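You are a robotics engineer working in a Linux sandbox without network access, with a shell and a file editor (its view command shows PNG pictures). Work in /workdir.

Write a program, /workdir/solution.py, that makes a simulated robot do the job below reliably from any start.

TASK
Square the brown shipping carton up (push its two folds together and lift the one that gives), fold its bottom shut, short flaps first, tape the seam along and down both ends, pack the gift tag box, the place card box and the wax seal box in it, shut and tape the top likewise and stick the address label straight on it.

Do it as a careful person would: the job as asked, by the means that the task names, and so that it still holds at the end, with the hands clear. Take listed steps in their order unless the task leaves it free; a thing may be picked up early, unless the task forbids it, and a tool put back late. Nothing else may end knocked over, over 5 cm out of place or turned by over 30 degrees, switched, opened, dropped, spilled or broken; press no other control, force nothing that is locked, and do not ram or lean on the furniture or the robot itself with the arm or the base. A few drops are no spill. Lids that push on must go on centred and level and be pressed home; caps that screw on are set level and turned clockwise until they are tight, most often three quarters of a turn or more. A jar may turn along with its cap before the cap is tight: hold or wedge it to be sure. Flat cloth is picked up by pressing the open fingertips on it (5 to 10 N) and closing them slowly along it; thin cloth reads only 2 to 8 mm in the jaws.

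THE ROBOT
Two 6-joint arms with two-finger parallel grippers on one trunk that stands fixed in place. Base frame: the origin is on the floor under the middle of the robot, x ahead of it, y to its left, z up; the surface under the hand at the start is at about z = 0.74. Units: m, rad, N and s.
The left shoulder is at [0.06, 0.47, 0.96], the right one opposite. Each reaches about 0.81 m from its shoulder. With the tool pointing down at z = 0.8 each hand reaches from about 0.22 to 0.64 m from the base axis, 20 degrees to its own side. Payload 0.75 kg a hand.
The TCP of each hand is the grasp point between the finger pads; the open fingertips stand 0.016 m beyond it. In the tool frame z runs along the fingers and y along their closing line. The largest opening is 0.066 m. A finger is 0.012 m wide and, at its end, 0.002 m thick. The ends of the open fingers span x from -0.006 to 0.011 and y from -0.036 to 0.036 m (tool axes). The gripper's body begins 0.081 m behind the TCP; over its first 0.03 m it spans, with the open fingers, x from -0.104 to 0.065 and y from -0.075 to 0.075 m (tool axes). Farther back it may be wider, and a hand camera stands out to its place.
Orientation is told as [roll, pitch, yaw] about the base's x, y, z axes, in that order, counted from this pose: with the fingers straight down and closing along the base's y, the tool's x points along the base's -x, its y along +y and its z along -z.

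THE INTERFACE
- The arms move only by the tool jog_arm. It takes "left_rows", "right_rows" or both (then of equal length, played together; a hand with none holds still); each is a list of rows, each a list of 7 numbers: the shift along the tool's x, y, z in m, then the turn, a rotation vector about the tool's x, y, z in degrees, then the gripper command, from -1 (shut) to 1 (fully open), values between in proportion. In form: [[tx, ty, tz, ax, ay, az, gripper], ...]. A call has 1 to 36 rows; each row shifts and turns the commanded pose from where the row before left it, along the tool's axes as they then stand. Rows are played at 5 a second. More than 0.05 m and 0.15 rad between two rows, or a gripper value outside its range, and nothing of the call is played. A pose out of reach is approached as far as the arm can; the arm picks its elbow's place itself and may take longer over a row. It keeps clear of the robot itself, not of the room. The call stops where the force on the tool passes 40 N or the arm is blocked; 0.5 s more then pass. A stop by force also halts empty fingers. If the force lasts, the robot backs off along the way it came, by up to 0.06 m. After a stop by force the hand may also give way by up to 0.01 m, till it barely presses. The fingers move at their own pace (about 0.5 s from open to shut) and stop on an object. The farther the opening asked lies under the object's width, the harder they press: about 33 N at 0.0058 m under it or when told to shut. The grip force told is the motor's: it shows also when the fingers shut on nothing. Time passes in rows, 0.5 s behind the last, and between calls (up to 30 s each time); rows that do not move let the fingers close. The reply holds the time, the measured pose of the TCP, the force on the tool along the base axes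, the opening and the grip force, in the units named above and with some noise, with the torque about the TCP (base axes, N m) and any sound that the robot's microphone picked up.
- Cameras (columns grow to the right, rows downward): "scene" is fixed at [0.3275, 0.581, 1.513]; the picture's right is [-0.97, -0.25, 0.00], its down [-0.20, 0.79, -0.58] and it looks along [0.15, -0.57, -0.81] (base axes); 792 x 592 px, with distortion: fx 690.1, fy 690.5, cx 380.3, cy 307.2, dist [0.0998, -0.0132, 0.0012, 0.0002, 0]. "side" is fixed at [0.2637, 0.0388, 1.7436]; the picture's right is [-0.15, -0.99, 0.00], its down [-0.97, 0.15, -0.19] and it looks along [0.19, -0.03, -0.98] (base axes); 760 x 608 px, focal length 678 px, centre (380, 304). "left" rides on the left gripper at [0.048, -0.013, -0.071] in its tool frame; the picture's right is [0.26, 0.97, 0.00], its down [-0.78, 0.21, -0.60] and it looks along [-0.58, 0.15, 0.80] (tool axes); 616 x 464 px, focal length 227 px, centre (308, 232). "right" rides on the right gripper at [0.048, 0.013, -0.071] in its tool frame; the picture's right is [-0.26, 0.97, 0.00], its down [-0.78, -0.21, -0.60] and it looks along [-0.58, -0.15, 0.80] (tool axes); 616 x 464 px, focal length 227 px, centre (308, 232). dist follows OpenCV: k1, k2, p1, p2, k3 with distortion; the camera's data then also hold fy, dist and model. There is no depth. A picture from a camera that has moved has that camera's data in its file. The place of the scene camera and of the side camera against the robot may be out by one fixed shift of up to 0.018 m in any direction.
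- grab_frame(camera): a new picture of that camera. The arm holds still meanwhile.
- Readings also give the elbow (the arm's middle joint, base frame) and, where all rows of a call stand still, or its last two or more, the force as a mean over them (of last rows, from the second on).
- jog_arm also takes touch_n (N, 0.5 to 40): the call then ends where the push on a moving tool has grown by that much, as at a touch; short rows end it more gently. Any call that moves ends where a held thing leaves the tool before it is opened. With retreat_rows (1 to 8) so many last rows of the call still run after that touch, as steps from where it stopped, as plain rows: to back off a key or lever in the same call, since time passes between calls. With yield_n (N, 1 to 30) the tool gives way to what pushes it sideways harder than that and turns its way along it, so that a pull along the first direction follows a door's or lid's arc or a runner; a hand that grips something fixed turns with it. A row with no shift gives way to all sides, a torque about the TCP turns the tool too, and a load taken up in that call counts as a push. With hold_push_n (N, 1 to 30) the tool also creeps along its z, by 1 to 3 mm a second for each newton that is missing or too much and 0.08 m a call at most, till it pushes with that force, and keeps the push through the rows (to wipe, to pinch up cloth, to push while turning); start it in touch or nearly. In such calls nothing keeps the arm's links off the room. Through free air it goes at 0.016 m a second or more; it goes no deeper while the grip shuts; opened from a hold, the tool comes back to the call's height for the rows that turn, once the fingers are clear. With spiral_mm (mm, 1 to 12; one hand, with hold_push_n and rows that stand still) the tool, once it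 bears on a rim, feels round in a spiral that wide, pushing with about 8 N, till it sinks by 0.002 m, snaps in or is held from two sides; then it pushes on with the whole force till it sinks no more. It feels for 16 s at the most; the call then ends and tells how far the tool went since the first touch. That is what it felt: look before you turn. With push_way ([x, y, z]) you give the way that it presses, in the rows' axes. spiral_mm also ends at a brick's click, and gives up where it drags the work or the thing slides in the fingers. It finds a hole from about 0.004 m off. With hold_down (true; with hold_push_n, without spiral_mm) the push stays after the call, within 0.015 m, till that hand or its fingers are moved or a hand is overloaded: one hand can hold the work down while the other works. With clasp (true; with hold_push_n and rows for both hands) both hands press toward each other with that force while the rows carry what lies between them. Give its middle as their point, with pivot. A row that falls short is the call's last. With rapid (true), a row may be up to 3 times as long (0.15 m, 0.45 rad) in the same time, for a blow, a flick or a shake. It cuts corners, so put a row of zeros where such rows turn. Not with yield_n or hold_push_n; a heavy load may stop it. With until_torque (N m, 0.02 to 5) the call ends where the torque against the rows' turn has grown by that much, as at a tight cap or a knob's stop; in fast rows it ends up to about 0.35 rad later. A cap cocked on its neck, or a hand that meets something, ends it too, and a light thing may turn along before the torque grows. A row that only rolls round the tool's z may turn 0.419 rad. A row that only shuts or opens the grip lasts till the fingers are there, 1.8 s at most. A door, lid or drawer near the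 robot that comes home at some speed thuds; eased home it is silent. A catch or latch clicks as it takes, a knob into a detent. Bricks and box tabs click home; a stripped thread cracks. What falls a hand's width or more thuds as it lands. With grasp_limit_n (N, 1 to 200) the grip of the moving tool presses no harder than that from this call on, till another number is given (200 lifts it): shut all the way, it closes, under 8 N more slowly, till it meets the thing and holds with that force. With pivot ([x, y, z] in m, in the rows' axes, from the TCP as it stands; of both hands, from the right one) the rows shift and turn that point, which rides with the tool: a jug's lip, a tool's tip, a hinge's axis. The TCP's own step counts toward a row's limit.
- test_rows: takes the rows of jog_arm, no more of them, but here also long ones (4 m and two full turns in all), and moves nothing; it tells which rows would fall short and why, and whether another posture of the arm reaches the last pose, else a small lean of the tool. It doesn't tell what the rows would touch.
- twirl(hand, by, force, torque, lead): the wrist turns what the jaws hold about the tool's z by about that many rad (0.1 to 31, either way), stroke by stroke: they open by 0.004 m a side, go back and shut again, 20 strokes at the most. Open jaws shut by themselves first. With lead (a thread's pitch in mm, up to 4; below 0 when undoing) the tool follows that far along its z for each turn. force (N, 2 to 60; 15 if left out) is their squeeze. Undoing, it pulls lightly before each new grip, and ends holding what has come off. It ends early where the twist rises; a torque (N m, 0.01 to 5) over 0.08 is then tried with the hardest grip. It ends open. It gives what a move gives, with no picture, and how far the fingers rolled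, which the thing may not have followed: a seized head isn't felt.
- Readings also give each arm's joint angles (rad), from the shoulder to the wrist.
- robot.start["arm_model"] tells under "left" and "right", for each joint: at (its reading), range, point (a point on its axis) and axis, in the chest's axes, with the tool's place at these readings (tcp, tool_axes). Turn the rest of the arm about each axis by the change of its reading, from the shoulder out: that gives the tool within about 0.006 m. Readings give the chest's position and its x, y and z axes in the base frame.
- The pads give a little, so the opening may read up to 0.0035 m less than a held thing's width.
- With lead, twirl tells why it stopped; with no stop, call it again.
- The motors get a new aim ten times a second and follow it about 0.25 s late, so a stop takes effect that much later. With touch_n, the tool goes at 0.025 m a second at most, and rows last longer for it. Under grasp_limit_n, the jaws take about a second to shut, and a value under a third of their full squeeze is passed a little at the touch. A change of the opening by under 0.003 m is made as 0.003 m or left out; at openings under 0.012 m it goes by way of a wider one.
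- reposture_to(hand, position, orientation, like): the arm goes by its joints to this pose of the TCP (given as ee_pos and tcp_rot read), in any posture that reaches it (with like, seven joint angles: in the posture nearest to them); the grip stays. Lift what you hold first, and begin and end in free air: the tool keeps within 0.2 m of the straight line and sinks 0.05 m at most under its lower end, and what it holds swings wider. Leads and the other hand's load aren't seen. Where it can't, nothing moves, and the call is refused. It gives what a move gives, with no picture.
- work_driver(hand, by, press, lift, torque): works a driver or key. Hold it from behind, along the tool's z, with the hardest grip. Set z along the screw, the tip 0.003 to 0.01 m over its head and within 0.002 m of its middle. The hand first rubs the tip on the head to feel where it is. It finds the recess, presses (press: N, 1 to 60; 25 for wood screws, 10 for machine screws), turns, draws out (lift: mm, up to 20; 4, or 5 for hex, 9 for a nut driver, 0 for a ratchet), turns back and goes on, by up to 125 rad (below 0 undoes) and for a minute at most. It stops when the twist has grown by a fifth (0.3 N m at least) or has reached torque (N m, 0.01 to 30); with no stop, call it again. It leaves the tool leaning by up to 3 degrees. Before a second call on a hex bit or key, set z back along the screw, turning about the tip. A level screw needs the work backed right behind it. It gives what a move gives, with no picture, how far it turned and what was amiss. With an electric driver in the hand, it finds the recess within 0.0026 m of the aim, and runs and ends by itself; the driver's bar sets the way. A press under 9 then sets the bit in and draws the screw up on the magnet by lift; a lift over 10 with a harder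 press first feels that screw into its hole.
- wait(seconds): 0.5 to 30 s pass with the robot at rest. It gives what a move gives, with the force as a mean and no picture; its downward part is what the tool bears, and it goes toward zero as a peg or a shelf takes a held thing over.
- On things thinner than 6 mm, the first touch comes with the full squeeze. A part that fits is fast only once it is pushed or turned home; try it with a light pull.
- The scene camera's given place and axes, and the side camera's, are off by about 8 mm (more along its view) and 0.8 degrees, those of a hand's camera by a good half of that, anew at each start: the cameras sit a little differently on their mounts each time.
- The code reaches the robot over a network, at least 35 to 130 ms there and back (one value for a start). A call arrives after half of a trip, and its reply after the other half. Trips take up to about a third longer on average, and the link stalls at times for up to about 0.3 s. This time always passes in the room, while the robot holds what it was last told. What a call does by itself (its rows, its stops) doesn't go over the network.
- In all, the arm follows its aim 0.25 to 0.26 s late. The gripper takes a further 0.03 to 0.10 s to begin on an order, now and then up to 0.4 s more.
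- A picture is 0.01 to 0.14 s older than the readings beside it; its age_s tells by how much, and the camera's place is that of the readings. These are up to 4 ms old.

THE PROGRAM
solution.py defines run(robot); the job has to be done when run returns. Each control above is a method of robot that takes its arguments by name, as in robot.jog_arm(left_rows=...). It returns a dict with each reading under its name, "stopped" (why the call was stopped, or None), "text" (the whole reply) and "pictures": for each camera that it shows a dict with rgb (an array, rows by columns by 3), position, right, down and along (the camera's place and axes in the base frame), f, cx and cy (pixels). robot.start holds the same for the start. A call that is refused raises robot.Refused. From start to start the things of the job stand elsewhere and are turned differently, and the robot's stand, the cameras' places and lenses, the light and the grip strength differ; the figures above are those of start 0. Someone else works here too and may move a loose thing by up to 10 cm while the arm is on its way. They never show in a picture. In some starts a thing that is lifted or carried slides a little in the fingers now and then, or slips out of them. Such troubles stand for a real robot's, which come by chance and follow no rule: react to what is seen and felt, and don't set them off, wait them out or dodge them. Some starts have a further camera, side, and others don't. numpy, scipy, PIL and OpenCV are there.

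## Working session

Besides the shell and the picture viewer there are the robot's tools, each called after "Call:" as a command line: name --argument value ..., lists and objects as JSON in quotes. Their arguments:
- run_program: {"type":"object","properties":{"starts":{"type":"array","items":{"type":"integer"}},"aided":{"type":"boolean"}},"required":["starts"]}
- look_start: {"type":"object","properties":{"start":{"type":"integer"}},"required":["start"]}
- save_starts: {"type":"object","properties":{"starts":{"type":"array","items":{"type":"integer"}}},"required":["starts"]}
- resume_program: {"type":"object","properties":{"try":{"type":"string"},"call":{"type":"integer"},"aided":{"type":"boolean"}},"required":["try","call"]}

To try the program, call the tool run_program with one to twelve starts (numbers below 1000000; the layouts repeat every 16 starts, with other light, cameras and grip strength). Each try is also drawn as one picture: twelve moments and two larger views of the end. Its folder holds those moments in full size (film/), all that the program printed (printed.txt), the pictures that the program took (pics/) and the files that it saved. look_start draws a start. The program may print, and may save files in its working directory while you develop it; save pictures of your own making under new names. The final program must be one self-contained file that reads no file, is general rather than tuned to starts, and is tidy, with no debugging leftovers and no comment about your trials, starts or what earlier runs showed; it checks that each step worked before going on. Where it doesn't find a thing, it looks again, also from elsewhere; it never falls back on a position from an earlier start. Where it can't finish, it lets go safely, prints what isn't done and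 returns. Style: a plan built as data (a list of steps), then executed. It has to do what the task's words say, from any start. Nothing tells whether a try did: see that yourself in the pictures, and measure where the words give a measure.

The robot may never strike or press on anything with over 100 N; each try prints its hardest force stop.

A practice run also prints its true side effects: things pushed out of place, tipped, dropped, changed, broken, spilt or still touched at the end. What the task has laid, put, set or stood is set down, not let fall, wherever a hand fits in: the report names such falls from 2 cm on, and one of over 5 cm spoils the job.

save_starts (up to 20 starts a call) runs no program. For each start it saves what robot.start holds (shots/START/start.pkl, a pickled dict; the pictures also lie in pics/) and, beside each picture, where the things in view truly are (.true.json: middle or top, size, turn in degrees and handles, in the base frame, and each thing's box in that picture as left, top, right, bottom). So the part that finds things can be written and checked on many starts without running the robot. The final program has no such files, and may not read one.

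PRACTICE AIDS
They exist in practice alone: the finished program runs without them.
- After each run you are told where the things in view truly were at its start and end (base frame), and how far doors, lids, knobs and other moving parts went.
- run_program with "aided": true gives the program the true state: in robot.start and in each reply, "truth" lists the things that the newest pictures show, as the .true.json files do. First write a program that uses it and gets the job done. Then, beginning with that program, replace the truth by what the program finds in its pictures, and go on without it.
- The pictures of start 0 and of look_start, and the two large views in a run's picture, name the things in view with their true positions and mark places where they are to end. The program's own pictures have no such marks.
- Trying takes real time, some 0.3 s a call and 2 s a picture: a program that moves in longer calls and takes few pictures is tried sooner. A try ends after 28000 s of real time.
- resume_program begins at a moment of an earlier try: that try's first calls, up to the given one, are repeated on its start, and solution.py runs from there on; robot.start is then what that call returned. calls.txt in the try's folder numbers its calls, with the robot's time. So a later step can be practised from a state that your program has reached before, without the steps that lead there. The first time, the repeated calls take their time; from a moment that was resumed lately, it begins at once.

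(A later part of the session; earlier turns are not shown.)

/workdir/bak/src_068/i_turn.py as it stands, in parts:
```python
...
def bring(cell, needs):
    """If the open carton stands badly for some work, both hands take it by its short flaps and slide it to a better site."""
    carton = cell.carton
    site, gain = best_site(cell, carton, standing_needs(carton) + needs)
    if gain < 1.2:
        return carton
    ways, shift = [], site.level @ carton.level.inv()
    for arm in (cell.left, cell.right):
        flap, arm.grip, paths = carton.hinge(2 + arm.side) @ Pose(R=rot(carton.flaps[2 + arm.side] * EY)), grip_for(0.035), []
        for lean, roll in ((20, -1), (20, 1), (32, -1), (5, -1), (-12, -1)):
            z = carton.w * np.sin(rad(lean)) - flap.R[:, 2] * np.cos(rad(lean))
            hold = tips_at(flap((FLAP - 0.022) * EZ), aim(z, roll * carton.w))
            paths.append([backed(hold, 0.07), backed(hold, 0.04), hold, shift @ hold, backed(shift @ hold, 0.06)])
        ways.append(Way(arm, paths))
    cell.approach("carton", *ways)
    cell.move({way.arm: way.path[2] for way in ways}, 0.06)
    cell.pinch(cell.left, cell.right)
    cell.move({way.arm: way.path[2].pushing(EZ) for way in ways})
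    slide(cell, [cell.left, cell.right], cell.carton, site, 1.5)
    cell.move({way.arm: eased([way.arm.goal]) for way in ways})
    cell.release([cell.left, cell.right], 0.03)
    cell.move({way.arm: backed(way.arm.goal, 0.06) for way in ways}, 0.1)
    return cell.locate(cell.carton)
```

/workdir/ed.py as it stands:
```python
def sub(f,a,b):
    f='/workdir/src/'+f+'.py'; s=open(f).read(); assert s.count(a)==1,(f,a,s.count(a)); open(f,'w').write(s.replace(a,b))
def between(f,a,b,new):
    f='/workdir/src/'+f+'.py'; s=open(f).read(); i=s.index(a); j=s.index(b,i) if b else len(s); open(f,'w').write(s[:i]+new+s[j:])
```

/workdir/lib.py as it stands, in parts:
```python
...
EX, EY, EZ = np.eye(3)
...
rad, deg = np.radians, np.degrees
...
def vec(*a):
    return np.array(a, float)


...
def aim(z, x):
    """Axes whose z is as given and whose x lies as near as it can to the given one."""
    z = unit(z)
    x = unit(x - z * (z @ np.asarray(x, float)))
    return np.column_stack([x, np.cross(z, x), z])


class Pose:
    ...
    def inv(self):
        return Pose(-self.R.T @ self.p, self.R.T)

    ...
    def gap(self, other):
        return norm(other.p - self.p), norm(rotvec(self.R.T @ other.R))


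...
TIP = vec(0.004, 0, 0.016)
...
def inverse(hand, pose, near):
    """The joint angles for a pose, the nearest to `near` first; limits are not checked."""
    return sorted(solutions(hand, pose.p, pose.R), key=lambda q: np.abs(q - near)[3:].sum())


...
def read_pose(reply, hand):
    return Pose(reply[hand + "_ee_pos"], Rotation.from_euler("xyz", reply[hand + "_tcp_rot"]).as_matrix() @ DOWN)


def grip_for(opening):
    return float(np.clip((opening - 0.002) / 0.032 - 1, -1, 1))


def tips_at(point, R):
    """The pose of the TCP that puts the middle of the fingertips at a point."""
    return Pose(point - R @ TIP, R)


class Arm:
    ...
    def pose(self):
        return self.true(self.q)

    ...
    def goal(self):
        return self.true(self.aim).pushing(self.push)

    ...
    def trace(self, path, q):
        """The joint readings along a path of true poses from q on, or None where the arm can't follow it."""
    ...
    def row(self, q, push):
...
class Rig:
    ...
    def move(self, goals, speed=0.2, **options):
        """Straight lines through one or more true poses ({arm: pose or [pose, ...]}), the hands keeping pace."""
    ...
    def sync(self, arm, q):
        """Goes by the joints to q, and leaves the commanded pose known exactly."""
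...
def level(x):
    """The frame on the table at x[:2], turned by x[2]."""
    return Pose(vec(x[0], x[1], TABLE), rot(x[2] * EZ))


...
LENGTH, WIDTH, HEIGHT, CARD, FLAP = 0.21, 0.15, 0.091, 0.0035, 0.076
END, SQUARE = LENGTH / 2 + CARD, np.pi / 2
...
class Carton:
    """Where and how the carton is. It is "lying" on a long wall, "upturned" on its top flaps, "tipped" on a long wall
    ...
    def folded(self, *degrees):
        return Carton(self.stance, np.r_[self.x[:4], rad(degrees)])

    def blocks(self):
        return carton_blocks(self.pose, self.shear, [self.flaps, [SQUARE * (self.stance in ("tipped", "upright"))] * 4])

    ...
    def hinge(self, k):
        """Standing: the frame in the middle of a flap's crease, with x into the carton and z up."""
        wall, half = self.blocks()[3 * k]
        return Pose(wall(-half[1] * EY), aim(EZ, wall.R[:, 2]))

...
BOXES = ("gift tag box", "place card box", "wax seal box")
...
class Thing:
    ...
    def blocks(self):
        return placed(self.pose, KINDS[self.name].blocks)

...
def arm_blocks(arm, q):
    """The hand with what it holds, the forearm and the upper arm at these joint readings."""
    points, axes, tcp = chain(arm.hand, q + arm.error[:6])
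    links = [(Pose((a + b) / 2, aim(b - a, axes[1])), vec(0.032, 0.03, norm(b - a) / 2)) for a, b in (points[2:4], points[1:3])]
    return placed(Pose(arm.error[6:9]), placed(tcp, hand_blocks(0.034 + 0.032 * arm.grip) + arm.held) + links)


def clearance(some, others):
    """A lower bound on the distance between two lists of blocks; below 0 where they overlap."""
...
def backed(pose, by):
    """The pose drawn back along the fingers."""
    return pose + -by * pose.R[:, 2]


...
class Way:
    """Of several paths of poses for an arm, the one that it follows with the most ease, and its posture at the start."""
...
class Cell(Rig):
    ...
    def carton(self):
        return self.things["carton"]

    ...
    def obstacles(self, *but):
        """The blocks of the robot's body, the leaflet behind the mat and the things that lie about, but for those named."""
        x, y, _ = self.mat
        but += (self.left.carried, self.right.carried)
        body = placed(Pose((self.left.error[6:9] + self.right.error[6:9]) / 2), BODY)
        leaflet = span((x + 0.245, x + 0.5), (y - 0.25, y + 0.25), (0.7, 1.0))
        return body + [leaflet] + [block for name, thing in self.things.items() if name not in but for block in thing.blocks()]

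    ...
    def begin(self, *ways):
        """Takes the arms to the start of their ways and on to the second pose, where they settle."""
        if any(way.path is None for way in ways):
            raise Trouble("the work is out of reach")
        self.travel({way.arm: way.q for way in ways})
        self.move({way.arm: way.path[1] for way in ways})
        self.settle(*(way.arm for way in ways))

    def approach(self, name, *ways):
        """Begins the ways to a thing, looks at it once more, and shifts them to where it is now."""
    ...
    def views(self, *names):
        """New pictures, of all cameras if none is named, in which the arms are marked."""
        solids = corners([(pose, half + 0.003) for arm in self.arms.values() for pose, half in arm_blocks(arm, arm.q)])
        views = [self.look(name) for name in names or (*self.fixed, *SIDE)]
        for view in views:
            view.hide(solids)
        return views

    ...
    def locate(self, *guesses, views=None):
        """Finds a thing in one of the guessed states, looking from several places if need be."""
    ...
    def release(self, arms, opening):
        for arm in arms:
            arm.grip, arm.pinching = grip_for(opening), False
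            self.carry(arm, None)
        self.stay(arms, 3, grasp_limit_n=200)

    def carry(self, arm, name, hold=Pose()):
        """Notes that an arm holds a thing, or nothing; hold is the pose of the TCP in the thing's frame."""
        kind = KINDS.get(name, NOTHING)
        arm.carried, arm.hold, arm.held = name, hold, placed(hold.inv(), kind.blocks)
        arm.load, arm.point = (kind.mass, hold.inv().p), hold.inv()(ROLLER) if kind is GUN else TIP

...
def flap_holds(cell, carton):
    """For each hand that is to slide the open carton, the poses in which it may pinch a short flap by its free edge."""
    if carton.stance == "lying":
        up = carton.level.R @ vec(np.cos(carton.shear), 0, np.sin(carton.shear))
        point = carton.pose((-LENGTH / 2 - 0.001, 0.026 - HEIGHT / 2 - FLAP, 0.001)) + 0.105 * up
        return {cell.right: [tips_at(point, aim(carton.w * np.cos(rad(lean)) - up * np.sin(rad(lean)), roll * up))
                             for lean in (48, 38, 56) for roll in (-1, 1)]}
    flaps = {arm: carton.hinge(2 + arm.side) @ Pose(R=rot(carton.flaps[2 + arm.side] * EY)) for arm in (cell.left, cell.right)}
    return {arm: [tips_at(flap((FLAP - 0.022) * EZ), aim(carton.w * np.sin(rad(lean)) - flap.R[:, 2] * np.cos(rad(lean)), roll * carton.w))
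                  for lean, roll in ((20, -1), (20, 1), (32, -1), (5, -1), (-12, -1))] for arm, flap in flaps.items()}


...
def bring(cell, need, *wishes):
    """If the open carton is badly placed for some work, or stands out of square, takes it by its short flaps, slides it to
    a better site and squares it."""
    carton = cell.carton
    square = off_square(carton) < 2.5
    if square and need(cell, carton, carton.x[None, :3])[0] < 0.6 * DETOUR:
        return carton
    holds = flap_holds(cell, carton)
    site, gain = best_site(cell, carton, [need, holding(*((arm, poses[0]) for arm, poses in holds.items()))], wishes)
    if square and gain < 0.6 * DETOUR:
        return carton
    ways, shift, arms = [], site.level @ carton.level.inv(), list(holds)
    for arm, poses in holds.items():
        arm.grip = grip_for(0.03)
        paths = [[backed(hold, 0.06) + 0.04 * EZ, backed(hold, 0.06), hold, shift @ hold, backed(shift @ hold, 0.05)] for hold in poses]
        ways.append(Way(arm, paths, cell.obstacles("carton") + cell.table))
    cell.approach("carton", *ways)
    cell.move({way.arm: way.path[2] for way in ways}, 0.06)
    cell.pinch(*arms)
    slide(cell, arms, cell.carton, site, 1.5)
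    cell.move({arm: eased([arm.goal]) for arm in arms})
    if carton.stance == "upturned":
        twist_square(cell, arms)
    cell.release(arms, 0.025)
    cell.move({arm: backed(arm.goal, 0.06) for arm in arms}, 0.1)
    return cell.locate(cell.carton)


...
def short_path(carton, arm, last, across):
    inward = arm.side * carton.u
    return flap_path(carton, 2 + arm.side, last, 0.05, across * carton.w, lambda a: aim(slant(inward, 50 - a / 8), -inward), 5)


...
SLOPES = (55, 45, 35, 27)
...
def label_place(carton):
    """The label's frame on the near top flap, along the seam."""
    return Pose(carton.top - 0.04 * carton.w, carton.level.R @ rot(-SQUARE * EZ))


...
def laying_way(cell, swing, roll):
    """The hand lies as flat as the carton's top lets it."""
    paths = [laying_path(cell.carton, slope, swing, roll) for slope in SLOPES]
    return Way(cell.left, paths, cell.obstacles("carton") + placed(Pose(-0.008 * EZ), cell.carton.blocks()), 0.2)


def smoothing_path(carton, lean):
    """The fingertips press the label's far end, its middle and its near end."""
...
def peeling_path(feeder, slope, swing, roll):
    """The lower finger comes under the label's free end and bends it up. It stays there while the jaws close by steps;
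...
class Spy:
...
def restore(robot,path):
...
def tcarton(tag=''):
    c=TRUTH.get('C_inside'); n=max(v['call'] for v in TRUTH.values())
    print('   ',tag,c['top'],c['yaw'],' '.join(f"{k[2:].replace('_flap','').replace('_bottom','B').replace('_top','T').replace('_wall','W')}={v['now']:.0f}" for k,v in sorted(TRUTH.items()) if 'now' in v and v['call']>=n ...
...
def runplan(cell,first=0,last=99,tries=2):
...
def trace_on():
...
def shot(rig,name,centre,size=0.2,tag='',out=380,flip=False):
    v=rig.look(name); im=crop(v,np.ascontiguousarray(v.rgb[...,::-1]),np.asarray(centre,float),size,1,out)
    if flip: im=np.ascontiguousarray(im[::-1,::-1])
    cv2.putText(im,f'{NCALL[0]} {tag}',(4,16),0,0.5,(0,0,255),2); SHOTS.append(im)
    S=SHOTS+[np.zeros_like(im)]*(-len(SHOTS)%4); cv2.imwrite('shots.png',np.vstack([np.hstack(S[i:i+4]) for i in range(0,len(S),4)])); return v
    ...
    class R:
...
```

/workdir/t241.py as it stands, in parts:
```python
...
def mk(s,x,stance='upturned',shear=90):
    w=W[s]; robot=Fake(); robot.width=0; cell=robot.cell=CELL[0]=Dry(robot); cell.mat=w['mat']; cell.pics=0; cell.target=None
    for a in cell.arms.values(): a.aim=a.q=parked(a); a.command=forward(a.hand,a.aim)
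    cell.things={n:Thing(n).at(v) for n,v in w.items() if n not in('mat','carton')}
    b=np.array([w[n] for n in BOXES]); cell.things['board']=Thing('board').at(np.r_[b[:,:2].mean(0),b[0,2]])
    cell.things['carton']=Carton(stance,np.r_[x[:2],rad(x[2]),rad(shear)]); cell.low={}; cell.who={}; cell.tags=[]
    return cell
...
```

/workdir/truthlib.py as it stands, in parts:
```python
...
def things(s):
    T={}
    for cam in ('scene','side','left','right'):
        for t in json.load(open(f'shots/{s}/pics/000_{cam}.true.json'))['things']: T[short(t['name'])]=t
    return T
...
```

```bash
cd /workdir; cat > t241b.py <<'E'
from t241 import *
for x in ((0.469,0.112,-90),(0.48,0.115,-90),(0.475,0.125,-90),(0.50,0.13,-90),(0.52,0.15,-90),(0.50,0.18,-90),(0.54,0.10,-90),(0.5,0.11,-100),(0.5,0.11,-75),(0.52,-0.1,-80),(0.5,-0.15,-70)):
    cell=mk(1,np.array(x)); c=cell.carton; out=[]
    for arm in (cell.left,cell.right):
        flap=c.hinge(2+arm.side); arm.grip=grip_for(0.03); row=[]
        for lean,off in ((20,0),(32,0),(45,0),(45,-0.02),(52,0)):
            best=-9
            for roll in (-1,1):
                hold=tips_at(flap((FLAP-0.022)*EZ)+off*c.w,aim(c.w*np.sin(rad(lean))-flap.R[:,2]*np.cos(rad(lean)),roll*c.w))
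                w=Way(arm,[[backed(hold,0.06)+0.04*EZ,backed(hold,0.06),hold]],cell.obstacles('carton')+cell.table)
                if w.path and w.ease>best:
                    best=w.ease; T=arm.trace(w.path,w.q); cl=clearance(arm_blocks(arm,T[-1]),[c.blocks()[1]]); r=roll
            row.append(f'{lean}/{off}:'+(f'{best:.2f}r{r}c{cl*1e3:.0f}' if best>-9 else '--'))
        out.append(arm.hand[0]+' '+' '.join(row))
    print(x,'short',[(round(float(w.ease),2)) for w in (Way(arm,[short_path(c,arm,100,0)]) for arm in (cell.left,cell.right))]); print('    '+'\n    '.join(out))
E
python3 t241b.py
```

```text
(0.469, 0.112, -90) short [0.29, 0.27]
    l 20/0:0.29r-1c33 32/0:0.29r-1c20 45/0:0.29r-1c6 45/-0.02:0.29r-1c-8 52/0:0.29r-1c-3
    r 20/0:-- 32/0:-- 45/0:0.29r-1c6 45/-0.02:0.29r-1c-8 52/0:0.28r-1c-3
(0.48, 0.115, -90) short [0.29, 0.19]
    l 20/0:0.29r-1c33 32/0:0.29r-1c20 45/0:0.29r-1c6 45/-0.02:0.29r-1c-8 52/0:0.29r-1c-3
    r 20/0:-- 32/0:-- 45/0:0.28r1c4 45/-0.02:0.29r-1c-8 52/0:0.28r-1c-3
(0.475, 0.125, -90) short [0.29, 0.16]
    l 20/0:0.29r-1c33 32/0:0.29r-1c20 45/0:0.29r-1c6 45/-0.02:0.29r-1c-8 52/0:0.29r-1c-3
    r 20/0:-- 32/0:-- 45/0:0.26r1c4 45/-0.02:0.28r-1c-8 52/0:0.28r-1c-3
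(0.5, 0.13, -90) short [0.29, -inf]
    l 20/0:0.29r-1c33 32/0:0.29r-1c20 45/0:0.29r-1c6 45/-0.02:0.29r-1c-8 52/0:0.29r-1c-3
    r 20/0:-- 32/0:-- 45/0:0.14r1c4 45/-0.02:0.22r1c-10 52/0:0.28r1c-5
(0.52, 0.15, -90) short [0.29, -inf]
    l 20/0:0.29r-1c33 32/0:0.29r-1c20 45/0:0.29r-1c6 45/-0.02:0.29r-1c-8 52/0:0.29r-1c-3
    r 20/0:-- 32/0:-- 45/0:-- 45/-0.02:-- 52/0:0.05r1c-5
(0.5, 0.18, -90) short [0.29, -inf]
    l 20/0:0.29r-1c33 32/0:0.29r-1c20 45/0:0.29r-1c6 45/-0.02:0.29r-1c-8 52/0:0.29r-1c-3
    r 20/0:-- 32/0:-- 45/0:-- 45/-0.02:-- 52/0:--
(0.54, 0.1, -90) short [0.29, -inf]
    l 20/0:0.29r-1c33 32/0:0.29r-1c20 45/0:0.29r-1c6 45/-0.02:0.29r-1c-8 52/0:0.29r-1c-3
    r 20/0:-- 32/0:-- 45/0:0.21r1c4 45/-0.02:0.28r1c-10 52/0:0.28r-1c-3
(0.5, 0.11, -100) short [0.29, 0.27]
    l 20/0:0.29r-1c33 32/0:0.29r-1c20 45/0:0.29r-1c6 45/-0.02:0.29r-1c-8 52/0:0.29r-1c-3
    r 20/0:-- 32/0:-- 45/0:0.04r1c4 45/-0.02:0.11r1c-10 52/0:0.21r1c-5
(0.5, 0.11, -75) short [0.29, -inf]
    l 20/0:0.29r-1c33 32/0:0.29r-1c20 45/0:0.29r-1c6 45/-0.02:0.29r-1c-8 52/0:0.29r-1c-3
    r 20/0:-- 32/0:-- 45/0:0.29r-1c6 45/-0.02:0.29r-1c-8 52/0:0.29r-1c-3
(0.52, -0.1, -80) short [0.21, 0.29]
    l 20/0:-- 32/0:-- 45/0:0.05r1c4 45/-0.02:0.12r1c-10 52/0:0.22r1c-5
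    r 20/0:0.29r-1c33 32/0:0.29r-1c20 45/0:0.29r-1c6 45/-0.02:0.29r-1c-8 52/0:0.29r-1c-3
(0.5, -0.15, -70) short [0.15, 0.28]
    l 20/0:-- 32/0:-- 45/0:-- 45/-0.02:-- 52/0:--
    r 20/0:0.29r-1c33 32/0:0.29r-1c20 45/0:0.29r-1c6 45/-0.02:0.29r-1c-8 52/0:0.15r-1c-3
```

```bash
cd /workdir; python3 - <<'E'
from ed import *
sub('g_site','''for lean, roll in ((20, -1), (20, 1), (32, -1), (5, -1), (-12, -1))] for arm, flap in flaps.items()}''',
'''for lean, roll in ((20, -1), (20, 1), (32, -1), (5, -1), (-12, -1), (45, -1), (45, 1))] for arm, flap in flaps.items()}''')
sub('g_site','''    a better site and squares it."""''','''    a better site and squares it. Where one hand can't reach it, the other does that alone."""''')
sub('g_site','''    ways, shift, arms = [], site.level @ carton.level.inv(), list(holds)''','''    ways, shift = [], site.level @ carton.level.inv()''')
sub('g_site','''    cell.approach("carton", *ways)
    cell.move({way.arm: way.path[2] for way in ways}, 0.06)''','''    ways = [way for way in ways if way.path] or ways
    arms = [way.arm for way in ways]
    cell.approach("carton", *ways)
    cell.move({way.arm: way.path[2] for way in ways}, 0.06)''')
E
cat src/[a-y]_*.py src/z_dev.py > lib.py; python3 t241.py | tail -15; cat src/j_pack.py | sed -n 60,146p
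cat > e112.py <<'E'
def main(cell):
    trace_on(); runplan(cell,0,1,3)
E
./mk e112.py
```

```text
(0.469, 0.112, -90) cost [0.7927] [174.7745]
  short [np.float64(0.29), np.float64(0.27)]
  ok ['slide'] upturned [0.441 0.066] [-90.  90.   0.  57.   0.  57.] 49.42313759044748
(0.472, 0.11, -91) cost [0.6302] [191.9146]
  short [np.float64(0.29), np.float64(0.28)]
  ok [] upturned [0.472 0.11 ] [-91.  90.   0.  57.   0.  57.] 45.126641289590395
(0.48, 0.115, -90) cost [2.4071] [192.9628]
  short [np.float64(0.29), np.float64(0.19)]
  ok ['slide'] upturned [0.441 0.066] [-90.  90.   0.  57.   0.  57.] 45.31354801693552
(0.46, 0.105, -90) cost [0.0662] [153.8665]
  short [np.float64(0.29), np.float64(0.29)]
  ok [] upturned [0.46  0.105] [-90.  90.   0.  57.   0.  57.] 50.89692259010955
(0.475, 0.125, -90) cost [2.8761] [204.331]
  short [np.float64(0.29), np.float64(0.16)]
  ok ['slide'] upturned [0.441 0.066] [-90.  90.   0.  57.   0.  57.] 44.007959077943944
    for share, turn, shift in product((0, 0.5, 1), (0, 13, -13), shifts):
        down = Pose(home.p + shift, rot(rad(turn) * EZ) @ home.R) @ flat.toward(arm.taken, share)
        down += (lowest(thing.blocks()) - lowest(placed(down, arm.held))) * EZ
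        paths += [rising_path(cell, arm, down, aside)[::-1] for aside in TURNS_ASIDE]
    way = Way(arm, paths, cell.obstacles("board"), 0.13)
    cell.begin(way)
    cell.move({arm: way.path[2:-1]}, 0.12)
    cell.move({arm: way.path[-1].pushing(-10 * arm.load[0] * EZ)}, 0.05)
    laid, arm.push = arm.pose @ arm.hold.inv(), np.zeros(3)
    cell.things[name] = cell.things[name].at(np.r_[laid.p[:2], np.arctan2(laid.R[1, 0], laid.R[0, 0])])
    cell.release([arm], arm.opening + 0.022)
    cell.move({arm: way.path[-2:0:-1]}, 0.12)


def box_hold(name):
    """The hold on a box that has the fingertips 0.042 m beyond the carton's middle when the box lies near its far wall."""
    half = KINDS[name].blocks[0][1]
    return tips_at(vec(0, half[1] - 0.025, half[2] - 0.012), aim(slant(EY, 26), -EY))


def packing_path(carton, name, held=None):
    """From over the open carton down to a box's slot, with the held blocks, or else the box as it should be held, just on the floor."""
    (along, roll), half = SLOTS[name], KINDS[name].blocks[0][1]
    held = held or placed(box_hold(name).inv(), KINDS[name].blocks)

    def at(along, roll, height):
        box = carton.level @ Pose((along, 0.067 - half[1], 0.03), rot(-rad(roll) * EY))
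        hand = box @ box_hold(name)
        shift = np.clip(box.p - hand(held[0][0].p), -0.01, 0.01) * (1, 1, 0)
        return hand + (shift + (FLOOR + height - lowest(placed(hand, held))) * EZ)

    return [at(0, -12, 0.2), at(0, -12, 0.175), at(0, -8, 0.12), at(0.6 * along, roll, 0.06), at(along, roll, 0.03), at(along, roll, 0)]


def packing_costs(cell, carton, sites):
    paths = [packing_path(carton, name) for name in BOXES if name in cell.things]
    return site_costs(cell, carton, sites, [(cell.right, pose) for path in paths for pose in path[1::2]])


def reach_in(cell, name):
    """The right hand goes down to a box's slot and opens wide. Returns its path."""
    arm = cell.right
    way = Way(arm, [packing_path(cell.carton, name, arm.held)])
    cell.approach("carton", way)
    cell.move({arm: way.path[2:4]}, 0.15)
    cell.settle(arm)
    cell.move({arm: way.path[4:]}, 0.05)
    cell.release([arm], 0.066)
    return way.path


def draw_out(cell, path, names, along, across):
    """The right hand comes out by its path. Returns how many square metres of these boxes' colours its camera has shown
    low in the carton, between so far along and so far across it."""
    cell.move({cell.right: path[-2:2:-1]}, 0.1)
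    views = cell.views("right")
    cell.move({cell.right: path[2::-1]}, 0.15)
    places = cell.carton.level(table_grid(np.arange(*along, 0.002), np.arange(*across, 0.002), 0.03).reshape(-1, 3))
    return sum(np.sum(agreement(views, KINDS[name].patches[0][0], places) > 0.4) for name in names) * 0.002 ** 2


def pack(cell, name):
    """The right hand takes a box from the board and sets it down in the carton."""
    arm = cell.right
    cell.known("carton")
    if arm.carried != name:
        bring(cell, packing_costs)
        holds = [Pose(R=rot(turn * EZ)) @ box_hold(name) for turn in (0, np.pi)]
        take(cell, arm, name, [(hold, rad(lean) * EY) for lean in (0, 12, -12) for hold in holds], 0.066, 12)
    cell.check_hold(arm)
    if draw_out(cell, reach_in(cell, name), [name], (-0.1, 0.1), (-0.07, 0.07)) < 0.0003:
        raise Trouble(f"the {name} is not to be seen in the carton")
    del cell.things[name]


def part_boxes(cell):
    """The shut fingers go down between the first two boxes, open, and push them toward the carton's ends."""
    arm = cell.right
    cell.known("carton")
    bring(cell, packing_costs)
    arm.grip = -1.0
    path = reach_in(cell, BOXES[2])
    cell.move({arm: [path[-1] + (k * 0.011 * cell.carton.u - 0.002 * EZ) for k in (1, -1, 0)]}, 0.03)
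    if draw_out(cell, path, BOXES[:2], (-0.022, 0.023), (0.015, 0.06)) > 0.0002:
        raise Trouble(f"there is no room for the {BOXES[2]}")
```

Call:
run_program --starts '[244,241]' --aided true

```text
start 244: the program ran to its end; ended at 35 s after 31 calls; force stops 0; side effects: none; picture: runs/112_start244/film.png
truly, at the start (base frame, m): brown shipping carton middle [0.412, 0.145, 0.742], turned -94.0 degrees; gift tag box middle [0.369, -0.226, 0.764], turned -39.0 degrees; brown shipping carton inside top [0.372, 0.148, 0.818], turned -94.0 degrees; place card box middle [0.475, -0.326, 0.763], turned -39.0 degrees; wax seal box middle [0.371, -0.338, 0.766], turned -39.0 degrees; address label middle [0.302, 0.427, 0.815], turned -94.0 degrees; brown shipping carton left bottom flap middle [0.334, 0.181, 0.748], turned to 0.0 degrees (shut 90.0, open 0.0); brown shipping carton front bottom flap middle [0.328, 0.151, 0.742], turned to 0.0 degrees (shut 90.0, open 0.0); brown shipping carton left wall middle [0.414, 0.175, 0.748], turned to 2.0 degrees (shut 90.0, open 0.0); brown shipping carton back bottom flap middle [0.318, 0.001, 0.751], turned to 0.0 degrees (shut 90.0, open 0.0); brown shipping carton back wall middle [0.402, -0.004, 0.751], turned to 178.0 degrees (shut 90.0, open 0.0); brown shipping carton left top flap middle [0.494, 0.17, 0.748], turned to 0.0 degrees (shut 90.0, open 0.0); brown shipping carton front top flap middle [0.496, 0.14, 0.742], turned to 0.0 degrees (shut 90.0, open 0.0); label feeder middle [0.347, 0.424, 0.777], turned -94.0 degrees; brown shipping carton back top flap middle [0.486, -0.01, 0.751], turned to 0.0 degrees (shut 90.0, open 0.0); order board middle [0.408, -0.297, 0.744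], turned -39.0 degrees
truly, at the end (base frame, m): brown shipping carton middle [0.412, 0.145, 0.742], turned -94.0 degrees; gift tag box middle [0.369, -0.226, 0.764], turned -39.0 degrees; brown shipping carton inside top [0.372, 0.148, 0.818], turned -94.0 degrees; place card box middle [0.475, -0.326, 0.763], turned -39.0 degrees; wax seal box middle [0.371, -0.338, 0.766], turned -39.0 degrees; address label middle [0.302, 0.427, 0.815], turned -94.0 degrees; label feeder middle [0.347, 0.424, 0.777], turned -94.0 degrees; order board middle [0.408, -0.297, 0.744], turned -39.0 degrees; red tape gun middle [0.517, 0.451, 0.769], turned -86.0 degrees; brown shipping carton left bottom flap middle [0.334, 0.181, 0.748], turned to 0.0 degrees (shut 90.0, open 0.0); brown shipping carton left wall middle [0.414, 0.175, 0.748], turned to 2.0 degrees (shut 90.0, open 0.0); brown shipping carton front bottom flap middle [0.328, 0.151, 0.742], turned to 0.0 degrees (shut 90.0, open 0.0); brown shipping carton left top flap middle [0.494, 0.17, 0.748], turned to 0.0 degrees (shut 90.0, open 0.0); brown shipping carton right bottom flap middle [0.32, -0.029, 0.744], turned to -0.0 degrees (shut 90.0, open 0.0)
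truly, parts that move: brown shipping carton left bottom flap turns from 90 (shut) to 0 (open) degrees: 0 at the start, 0 to 0 on the way, 0 at the end; brown shipping carton front bottom flap turns from 90 (shut) to 0 (open) degrees: 0 at the start, 0 to 0 on the way, 0 at the end; brown shipping carton left wall turns from 90 (shut) to 0 (open) degrees: 2 at the start, 2 to 2 on the way, 2 at the end; brown shipping carton back bottom flap turns from 90 (shut) to 0 (open) degrees: 0 at the start, 0 to 0 on the way, 0 at the end; brown shipping carton back wall turns from 90 (shut) to 0 (open) degrees: 178 at the start, 178 to 178 on the way, 178 at the end; brown shipping carton left top flap turns from 90 (shut) to 0 (open) degrees: 0 at the start, 0 to 0 on the way, 0 at the end; brown shipping carton front top flap turns from 90 (shut) to 0 (open) degrees: 0 at the start, 0 to 0 on the way, 0 at the end; brown shipping carton back top flap turns from 90 (shut) to 0 (open) degrees: 0 at the start, 0 to 0 on the way, 0 at the end

start 241: the program ran to its end; ended at 33 s after 31 calls; force stops 0; side effects: none; picture: runs/112_start241/film.png
truly, at the start (base frame, m): gift tag box middle [0.638, -0.346, 0.764], turned 154.0 degrees; brown shipping carton inside top [0.504, 0.2, 0.818], turned -104.0 degrees; place card box middle [0.513, -0.273, 0.763], turned 154.0 degrees; wax seal box middle [0.61, -0.237, 0.766], turned 154.0 degrees; address label middle [0.449, 0.466, 0.815], turned -76.0 degrees; brown shipping carton front bottom flap middle [0.461, 0.21, 0.742], turned to 0.0 degrees (shut 90.0, open 0.0); brown shipping carton left bottom flap middle [0.472, 0.239, 0.748], turned to 0.0 degrees (shut 90.0, open 0.0); brown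 shipping carton back bottom flap middle [0.425, 0.065, 0.751], turned to 0.0 degrees (shut 90.0, open 0.0); brown shipping carton right bottom flap middle [0.421, 0.035, 0.744], turned to -0.0 degrees (shut 90.0, open 0.0); brown shipping carton left wall middle [0.55, 0.219, 0.748], turned to 2.0 degrees (shut 90.0, open 0.0); brown shipping carton back wall middle [0.506, 0.044, 0.751], turned to 178.0 degrees (shut 90.0, open 0.0); brown shipping carton right wall middle [0.499, 0.015, 0.744], turned to 2.0 degrees (shut 90.0, open 0.0); brown shipping carton left top flap middle [0.627, 0.2, 0.748], turned to 0.0 degrees (shut 90.0, open 0.0); brown shipping carton front top flap middle [0.624, 0.17, 0.742], turned to 0.0 degrees (shut 90.0, open 0.0); brown shipping carton back top flap middle [0.588, 0.024, 0.751], turned to 0.0 degrees (shut 90.0, open 0.0); brown shipping carton right top flap middle [0.576, -0.004, 0.744], turned to -0.0 degrees (shut 90.0, open 0.0)
truly, at the end (base frame, m): brown shipping carton middle [0.543, 0.19, 0.742], turned -104.0 degrees; gift tag box middle [0.638, -0.346, 0.764], turned 154.0 degrees; brown shipping carton inside top [0.504, 0.2, 0.818], turned -104.0 degrees; place card box middle [0.513, -0.273, 0.763], turned 154.0 degrees; wax seal box middle [0.61, -0.237, 0.766], turned 154.0 degrees; address label middle [0.449, 0.466, 0.815], turned -76.0 degrees; label feeder middle [0.492, 0.478, 0.777], turned -76.0 degrees; order board middle [0.584, -0.286, 0.744], turned 154.0 degrees; brown shipping carton left bottom flap middle [0.472, 0.239, 0.748], turned to 0.0 degrees (shut 90.0, open 0.0); brown shipping carton front bottom flap middle [0.461, 0.21, 0.742], turned to 0.0 degrees (shut 90.0, open 0.0);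 brown shipping carton left wall middle [0.55, 0.219, 0.748], turned to 2.0 degrees (shut 90.0, open 0.0); brown shipping carton right wall middle [0.499, 0.015, 0.744], turned to 2.0 degrees (shut 90.0, open 0.0); red tape gun middle [0.68, 0.48, 0.769], turned -90.0 degrees; brown shipping carton right bottom flap middle [0.421, 0.035, 0.744], turned to -0.0 degrees (shut 90.0, open 0.0); brown shipping carton right top flap middle [0.576, -0.004, 0.744], turned to -0.0 degrees (shut 90.0, open 0.0); brown shipping carton back wall middle [0.506, 0.044, 0.751], turned to 178.0 degrees (shut 90.0, open 0.0)
truly, parts that move: brown shipping carton front bottom flap turns from 90 (shut) to 0 (open) degrees: 0 at the start, 0 to 0 on the way, 0 at the end; brown shipping carton left bottom flap turns from 90 (shut) to 0 (open) degrees: 0 at the start, 0 to 0 on the way, 0 at the end; brown shipping carton back bottom flap turns from 90 (shut) to 0 (open) degrees: 0 at the start, 0 to 0 on the way, 0 at the end; brown shipping carton right bottom flap turns from 90 (shut) to 0 (open) degrees: -0 at the start, -0 to -0 on the way, -0 at the end; brown shipping carton left wall turns from 90 (shut) to 0 (open) degrees: 2 at the start, 2 to 2 on the way, 2 at the end; brown shipping carton back wall turns from 90 (shut) to 0 (open) degrees: 178 at the start, 178 to 178 on the way, 178 at the end; brown shipping carton right wall turns from 90 (shut) to 0 (open) degrees: 2 at the start, 2 to 2 on the way, 2 at the end; brown shipping carton left top flap turns from 90 (shut) to 0 (open) degrees: 0 at the start, 0 to 0 on the way, 0 at the end
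```

```bash
cd /workdir; tail -12 runs/112_start244/out.txt; cat > e113.py <<'E'
RESUME=(112,31,244)
def lab(cell,tag):
    c=cell.carton; P=label_place(c)
    for n in ('side','right'): shot(cell,n,P.p,0.2,tag)
    t=TRUTH['address_label']; print(f'[{NCALL[0]}] {tag} label',np.round(P.inv()(vec(*t['centre']))*1e3),t['yaw'],t['call'],{k:v for k,v in t.items() if k not in('centre','yaw','call','name','box')})
    for a in cell.arms.values(): print('     ',a.hand,'tip',np.round(P.inv()(a.pose(TIP))*1e3,1),'goal',np.round(P.inv()(a.goal(TIP))*1e3,1),'F',np.round(P.R.T@a.force),'gap',a.opening)
def main(cell):
    trace_on(); left,right=cell.left,cell.right
    for n in BOXES: del cell.things[n]
    left.grip=-1.0; left.q=inverse('left',read_pose(cell.reply,'left'),np.delete(cell.reply['left_joint angles'],2))[0]
    for a in cell.arms.values(): a.aim=a.q.copy(); cell.sync(a,a.q)
    cell.carry(left,'label')
    cell.locate(Carton('upright',np.r_[0.40,0.0,rad(-75),SQUARE]).folded(90,90,90,90),views=cell.views()); tcarton()
    feeder=cell.things['label feeder']
    opts=[(s,*h) for s in (*SLOPES,22) for h in product((0,25,-25,45,-45),(1,-1))]
    o=min(opts,key=lambda o:peeling_path(feeder,*o)[-1].gap(left.pose)[1]); print('hold',o); cell.label_hold=o[1:]
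    lay=laying_way(cell,*cell.label_hold); print('lay',lay.choice,lay.ease)
    cell.approach('carton',lay); lab(cell,'over')
    cell.move({left:lay.path[2]},0.03); lab(cell,'touch')
    cell.move({left:lay.path[3]},0.03); lab(cell,'laid')
    right.grip=grip_for(0.02)
    press=Way(right,[smoothing_path(cell.carton,lean) for lean in (12,22,32,42)]); print('press',press.choice,press.ease)
    cell.begin(press)
    cell.move({right:press.path[2:4]},0.035); lab(cell,'far')
    cell.move({right:press.path[4:9]},0.035); lab(cell,'mid')
    cell.release([left],0.012); lab(cell,'open')
    cell.move({left:lay.path[4]},0.03); lab(cell,'b1')
    cell.move({left:lay.path[5]},0.03); lab(cell,'b2')
    cell.move({left:lay.path[6]},0.03); lab(cell,'b3')
    cell.move({right:press.path[9:]},0.04); lab(cell,'end')
E
./mk e113.py
```

```text
--- 0 set the cameras and the arms against the mat [call 0 t=0.0]
--- 1 find the things [call 26 t=32.2]
[31]   spot tape gun [0.5156 0.4156 0.7685] -86.4 s=0.54 d=[ 64. 336.]
[31]   spot label feeder [0.334  0.4242 0.7398] -94.6 s=0.58 d=[-118.  344.]
[31]   spot gift tag box [ 0.356  -0.2261  0.7644] -39.5 s=0.89 d=[ -96. -306.]
[31]   spot place card box [ 0.4623 -0.3266  0.7619] -39.5 s=0.76 d=[  10. -407.]
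[31]   spot wax seal box [ 0.3579 -0.3396  0.7639] -39.1 s=0.74 d=[ -94. -420.]
[31]   spot lying [0.399  0.1453] [-93.9   1.8   2.1  -1.   -0.5  -3.3] s=0.73 d=[-53.  65.]
--- end [call 31 t=34.9]
```

Call:
resume_program --try "runs/111_start244" --call 522 --aided true

```text
start 244: the program ran to its end; ended at 806 s after 0 calls; force stops 0; side effects: order label is still touched; picture: runs/113_start244/film.png
truly, at the start (base frame, m): brown shipping carton middle [0.412, 0.145, 0.742], turned -94.0 degrees; gift tag box middle [0.369, -0.226, 0.764], turned -39.0 degrees; brown shipping carton inside top [0.372, 0.148, 0.818], turned -94.0 degrees; place card box middle [0.475, -0.326, 0.763], turned -39.0 degrees; wax seal box middle [0.371, -0.338, 0.766], turned -39.0 degrees; address label middle [0.302, 0.427, 0.815], turned -94.0 degrees; brown shipping carton left bottom flap middle [0.334, 0.181, 0.748], turned to 0.0 degrees (shut 90.0, open 0.0); brown shipping carton front bottom flap middle [0.328, 0.151, 0.742], turned to 0.0 degrees (shut 90.0, open 0.0); brown shipping carton left wall middle [0.414, 0.175, 0.748], turned to 2.0 degrees (shut 90.0, open 0.0); brown shipping carton back bottom flap middle [0.318, 0.001, 0.751], turned to 0.0 degrees (shut 90.0, open 0.0); brown shipping carton back wall middle [0.402, -0.004, 0.751], turned to 178.0 degrees (shut 90.0, open 0.0); brown shipping carton left top flap middle [0.494, 0.17, 0.748], turned to 0.0 degrees (shut 90.0, open 0.0); brown shipping carton front top flap middle [0.496, 0.14, 0.742], turned to 0.0 degrees (shut 90.0, open 0.0); label feeder middle [0.347, 0.424, 0.777], turned -94.0 degrees; brown shipping carton back top flap middle [0.486, -0.01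, 0.751], turned to 0.0 degrees (shut 90.0, open 0.0); order board middle [0.408, -0.297, 0.744], turned -39.0 degrees
truly, at the end (base frame, m): brown shipping carton middle [0.499, 0.046, 0.787], turned -74.0 degrees; gift tag box middle [0.472, -0.037, 0.763], turned -71.0 degrees; brown shipping carton inside top [0.425, 0.025, 0.748], turned -74.0 degrees; place card box middle [0.422, 0.098, 0.762], turned 115.0 degrees; wax seal box middle [0.462, 0.033, 0.761], turned 106.0 degrees; address label middle [0.296, 0.43, 0.888], turned -94.0 degrees; label feeder middle [0.347, 0.424, 0.777], turned -94.0 degrees; brown shipping carton right top flap middle [0.444, -0.041, 0.829], turned to 89.9 degrees (shut 90.0, open 0.0); brown shipping carton right wall middle [0.454, -0.078, 0.787], turned to 89.9 degrees (shut 90.0, open 0.0); order board middle [0.408, -0.297, 0.744], turned -39.0 degrees; brown shipping carton back top flap middle [0.388, 0.014, 0.833], turned to 90.3 degrees (shut 90.0, open 0.0); brown shipping carton front top flap middle [0.462, 0.035, 0.833], turned to 90.3 degrees (shut 90.0, open 0.0); brown shipping carton back wall middle [0.351, 0.003, 0.787], turned to 90.1 degrees (shut 90.0, open 0.0); red tape gun middle [0.519, 0.448, 0.769], turned -89.0 degrees; brown shipping carton back bottom flap middle [0.388, 0.014, 0.742], turned to 90.0 degrees (shut 90.0, open 0.0); brown shipping carton front bottom flap middle [0.462, 0.035, 0.742], turned to 90.0 degrees (shut 90.0, open 0.0)
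truly, parts that move: brown shipping carton left bottom flap turns from 90 (shut) to 0 (open) degrees: 0 at the start, 0 to 100.4 on the way, 89.7 at the end; brown shipping carton front bottom flap turns from 90 (shut) to 0 (open) degrees: 0 at the start, 0 to 90.3 on the way, 90 at the end; brown shipping carton left wall turns from 90 (shut) to 0 (open) degrees: 2 at the start, 2 to 135 on the way, 89.9 at the end; brown shipping carton back bottom flap turns from 90 (shut) to 0 (open) degrees: 0 at the start, -0.6 to 90.2 on the way, 90 at the end; brown shipping carton back wall turns from 90 (shut) to 0 (open) degrees: 178 at the start, 45 to 178 on the way, 90.1 at the end; brown shipping carton left top flap turns from 90 (shut) to 0 (open) degrees: 0 at the start, 0 to 100.6 on the way, 89.9 at the end; brown shipping carton front top flap turns from 90 (shut) to 0 (open) degrees: 0 at the start, -1.9 to 90.3 on the way, 90.3 at the end; brown shipping carton back top flap turns from 90 (shut) to 0 (open) degrees: 0 at the start, 0 to 90.3 on the way, 90.3 at the end
```

```bash
cd /workdir; cat runs/113_start244/out.txt
```

```text
Traceback (most recent call last):
  File "solution.py", line 2438, in run
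    try: main(rig)
         ~~~~^^^^^
  File "solution.py", line 2506, in main
    for n in BOXES: del cell.things[n]
                        ~~~~~~~~~~~^^^
KeyError: 'gift tag box'
```

```bash
cd /workdir; ls runs/112_start244/; sed -i "1s|.*|RESUME='/workdir/runs/112_start244/ck_end.pkl'|" e113.py; ./mk e113.py; python3 - <<'E'
from lib import *
c=restore(None,'/workdir/runs/112_start244/ck_end.pkl'); print(c.things.keys(), TRUTH['address_label'])
E
```

```text
calls.txt
ck_0.pkl
ck_1.pkl
ck_end.pkl
film
film.png
im
log.pkl
out.txt
pics
printed.txt
solution.py
dict_keys(['tape gun', 'label feeder', 'gift tag box', 'place card box', 'wax seal box', 'carton', 'board']) {'name': 'address label', 'centre': [0.302, 0.427, 0.815], 'size': [0.05, 0.076, 0.0], 'yaw': -94.0, 'tilt': 0, 'foot_top_z': [0.815, 0.816], 'call': 31}
```

Call:
resume_program --try "runs/111_start244" --call 522 --aided true

```text
start 244: the program ran to its end; ended at 850 s after 45 calls; force stops 0; side effects: none; picture: runs/114_start244/film.png
truly, at the start (base frame, m): brown shipping carton middle [0.412, 0.145, 0.742], turned -94.0 degrees; gift tag box middle [0.369, -0.226, 0.764], turned -39.0 degrees; brown shipping carton inside top [0.372, 0.148, 0.818], turned -94.0 degrees; place card box middle [0.475, -0.326, 0.763], turned -39.0 degrees; wax seal box middle [0.371, -0.338, 0.766], turned -39.0 degrees; address label middle [0.302, 0.427, 0.815], turned -94.0 degrees; brown shipping carton left bottom flap middle [0.334, 0.181, 0.748], turned to 0.0 degrees (shut 90.0, open 0.0); brown shipping carton front bottom flap middle [0.328, 0.151, 0.742], turned to 0.0 degrees (shut 90.0, open 0.0); brown shipping carton left wall middle [0.414, 0.175, 0.748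], turned to 2.0 degrees (shut 90.0, open 0.0); brown shipping carton back bottom flap middle [0.318, 0.001, 0.751], turned to 0.0 degrees (shut 90.0, open 0.0); brown shipping carton back wall middle [0.402, -0.004, 0.751], turned to 178.0 degrees (shut 90.0, open 0.0); brown shipping carton left top flap middle [0.494, 0.17, 0.748], turned to 0.0 degrees (shut 90.0, open 0.0); brown shipping carton front top flap middle [0.496, 0.14, 0.742], turned to 0.0 degrees (shut 90.0, open 0.0); label feeder middle [0.347, 0.424, 0.777], turned -94.0 degrees; brown shipping carton back top flap middle [0.486, -0.01, 0.751], turned to 0.0 degrees (shut 90.0, open 0.0); order board middle [0.408, -0.297, 0.744], turned -39.0 degrees
truly, at the end (base frame, m): brown shipping carton middle [0.495, 0.051, 0.787], turned -74.0 degrees; address label middle [0.384, 0.016, 0.835], turned -164.0 degrees; brown shipping carton left top flap middle [0.402, 0.096, 0.829], turned to 89.9 degrees (shut 90.0, open 0.0); brown shipping carton back top flap middle [0.384, 0.019, 0.833], turned to 90.2 degrees (shut 90.0, open 0.0); brown shipping carton left wall middle [0.392, 0.133, 0.787], turned to 89.9 degrees (shut 90.0, open 0.0); brown shipping carton front top flap middle [0.459, 0.041, 0.833], turned to 90.2 degrees (shut 90.0, open 0.0); brown shipping carton right top flap middle [0.441, -0.036, 0.829], turned to 89.9 degrees (shut 90.0, open 0.0); brown shipping carton back wall middle [0.348, 0.009, 0.787], turned to 90.1 degrees (shut 90.0, open 0.0); brown shipping carton right wall middle [0.451, -0.073, 0.787], turned to 89.9 degrees (shut 90.0, open 0.0); label feeder middle [0.347, 0.424, 0.777], turned -94.0 degrees; order board middle [0.408, -0.297, 0.744], turned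 -39.0 degrees; red tape gun middle [0.519, 0.448, 0.769], turned -89.0 degrees; carton leaflet middle [0.809, 0.103, 0.873], turned -86.0 degrees
truly, parts that move: brown shipping carton left bottom flap turns from 90 (shut) to 0 (open) degrees: 0 at the start, 0 to 0 on the way, 0 at the end; brown shipping carton front bottom flap turns from 90 (shut) to 0 (open) degrees: 0 at the start, 0 to 0 on the way, 0 at the end; brown shipping carton left wall turns from 90 (shut) to 0 (open) degrees: 2 at the start, 2 to 89.9 on the way, 89.9 at the end; brown shipping carton back bottom flap turns from 90 (shut) to 0 (open) degrees: 0 at the start, 0 to 0 on the way, 0 at the end; brown shipping carton back wall turns from 90 (shut) to 0 (open) degrees: 178 at the start, 90.1 to 178 on the way, 90.1 at the end; brown shipping carton left top flap turns from 90 (shut) to 0 (open) degrees: 0 at the start, 0 to 89.9 on the way, 89.9 at the end; brown shipping carton front top flap turns from 90 (shut) to 0 (open) degrees: 0 at the start, 0 to 90.3 on the way, 90.2 at the end; brown shipping carton back top flap turns from 90 (shut) to 0 (open) degrees: 0 at the start, 0 to 90.3 on the way, 90.2 at the end
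```

```bash
cd /workdir; cat runs/114_start244/out.txt; cp runs/114_start244/shots.png shots.png
```

```text
[37]   spot upright [0.4113 0.0244] [-73.9  90.2  90.1  90.   90.   90. ] s=0.64 d=[11. 24.]
     [0.372, 0.148, 0.818] -94.0 backT=90 backW=90 frontT=90 leftT=90 leftW=90 rightT=90 rightW=90
hold (27, 45, 1)
lay 2 0.11372091241427909
[44]   spot upright [0.4112 0.0244] [-74.2  90.3  90.   89.9  89.9  90. ] s=0.64 d=[-0.  0.]
[46] over label [-12.  17.  45.] -164.0 46 {'size': [0.05, 0.076, 0.0], 'tilt': 59, 'foot_top_z': [0.847, 0.912]}
      left tip [ 0.7  1.8 69.1] goal [-0.1  3.  71.2] F [ 1. -0.  2.] gap 0.0003
      right tip [-39.1 212.7  95.8] goal [-38.9 213.2  94.1] F [-6.  1. -2.] gap 0.0661
[49] touch label [-13.  20.  32.] -164.0 49 {'size': [0.05, 0.076, 0.0], 'tilt': 58, 'foot_top_z': [0.835, 0.899]}
      left tip [-0.2  2.7 55. ] goal [ 0.   2.7 56.2] F [-1.  1.  3.] gap 0.0003
      right tip [-39.3 212.9  96.3] goal [-38.9 213.2  94.1] F [-7.  0. -2.] gap 0.0661
[52] laid label [-12.   7.  10.] -164.0 52 {'size': [0.05, 0.076, 0.0], 'tilt': 1, 'foot_top_z': [0.835, 0.856]}
      left tip [  1.3 -21.4  11.6] goal [ -0.  -24.4   9. ] F [-12.  16.  -0.] gap 0.0003
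      right tip [-39.3 212.8  96.7] goal [-38.9 213.2  94.1] F [-5.  1. -2.] gap 0.0661
press 1 0.283344098372758
[58] far label [-12.   6.  10.] -164.0 58 {'size': [0.05, 0.076, 0.0], 'tilt': 0, 'foot_top_z': [0.835, 0.856]}
      left tip [  1.1 -22.7  11.4] goal [ -0.  -24.4   9. ] F [-6. 10. -2.] gap 0.0003
      right tip [ 0.3 27.2  2.7] goal [ 0.  28.   1.9] F [-1.  0. 13.] gap 0.0191
[61] mid label [-12.   6.  10.] -164.0 61 {'size': [0.05, 0.076, 0.0], 'tilt': 0, 'foot_top_z': [0.835, 0.856]}
      left tip [  1.2 -22.8  11.4] goal [ -0.  -24.4   9. ] F [-5.  7. -1.] gap 0.0003
      right tip [1.4 2.3 2.9] goal [0.  3.  1.9] F [ 5.  4. 13.] gap 0.0191
[64] open label [-12.   4.   9.] -164.0 64 {'size': [0.05, 0.076, 0.0], 'tilt': 0, 'foot_top_z': [0.835, 0.854]}
      left tip [  1.6 -21.9  12.3] goal [ -0.  -24.4   9. ] F [ 3. -4.  0.] gap 0.0101
      right tip [1.5 1.7 2.9] goal [0.  3.  1.9] F [ 8.  5. 13.] gap 0.0191
[67] b1 label [-12.   1.   0.] -164.0 67 {'size': [0.05, 0.076, 0.0], 'tilt': 0, 'foot_top_z': [0.835, 0.835]}
      left tip [  0.8 -43.6   8.7] goal [  0. -45.   9.] F [-7.  9. -3.] gap 0.0101
      right tip [1.5 1.7 2.9] goal [0.  3.  1.9] F [ 7.  5. 13.] gap 0.0191
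[70] b2 label [-12.   1.   0.] -164.0 70 {'size': [0.05, 0.076, 0.0], 'tilt': 0, 'foot_top_z': [0.835, 0.835]}
      left tip [  0.6 -61.    8.6] goal [  0. -60.  12.] F [-11.  12.  -5.] gap 0.0101
      right tip [1.5 1.7 2.9] goal [0.  3.  1.9] F [ 7.  5. 13.] gap 0.0191
[73] b3 label [-12.   1.   0.] -164.0 73 {'size': [0.05, 0.076, 0.0], 'tilt': 0, 'foot_top_z': [0.835, 0.835]}
      left tip [  0.6 -81.6  36.6] goal [ -0. -80.  40.] F [-8. 10. -5.] gap 0.0101
      right tip [1.5 1.7 2.9] goal [0.  3.  1.9] F [ 6.  4. 14.] gap 0.0191
[76] end label [-12.   1.   0.] -164.0 76 {'size': [0.05, 0.076, 0.0], 'tilt': 0, 'foot_top_z': [0.835, 0.835]}
      left tip [  0.9 -82.6  37.6] goal [ -0. -80.  40.] F [-7.  7. -4.] gap 0.0101
      right tip [ -0.1 -26.2  65.7] goal [  0.  -26.   66.9] F [-4. -2. -4.] gap 0.0186
```

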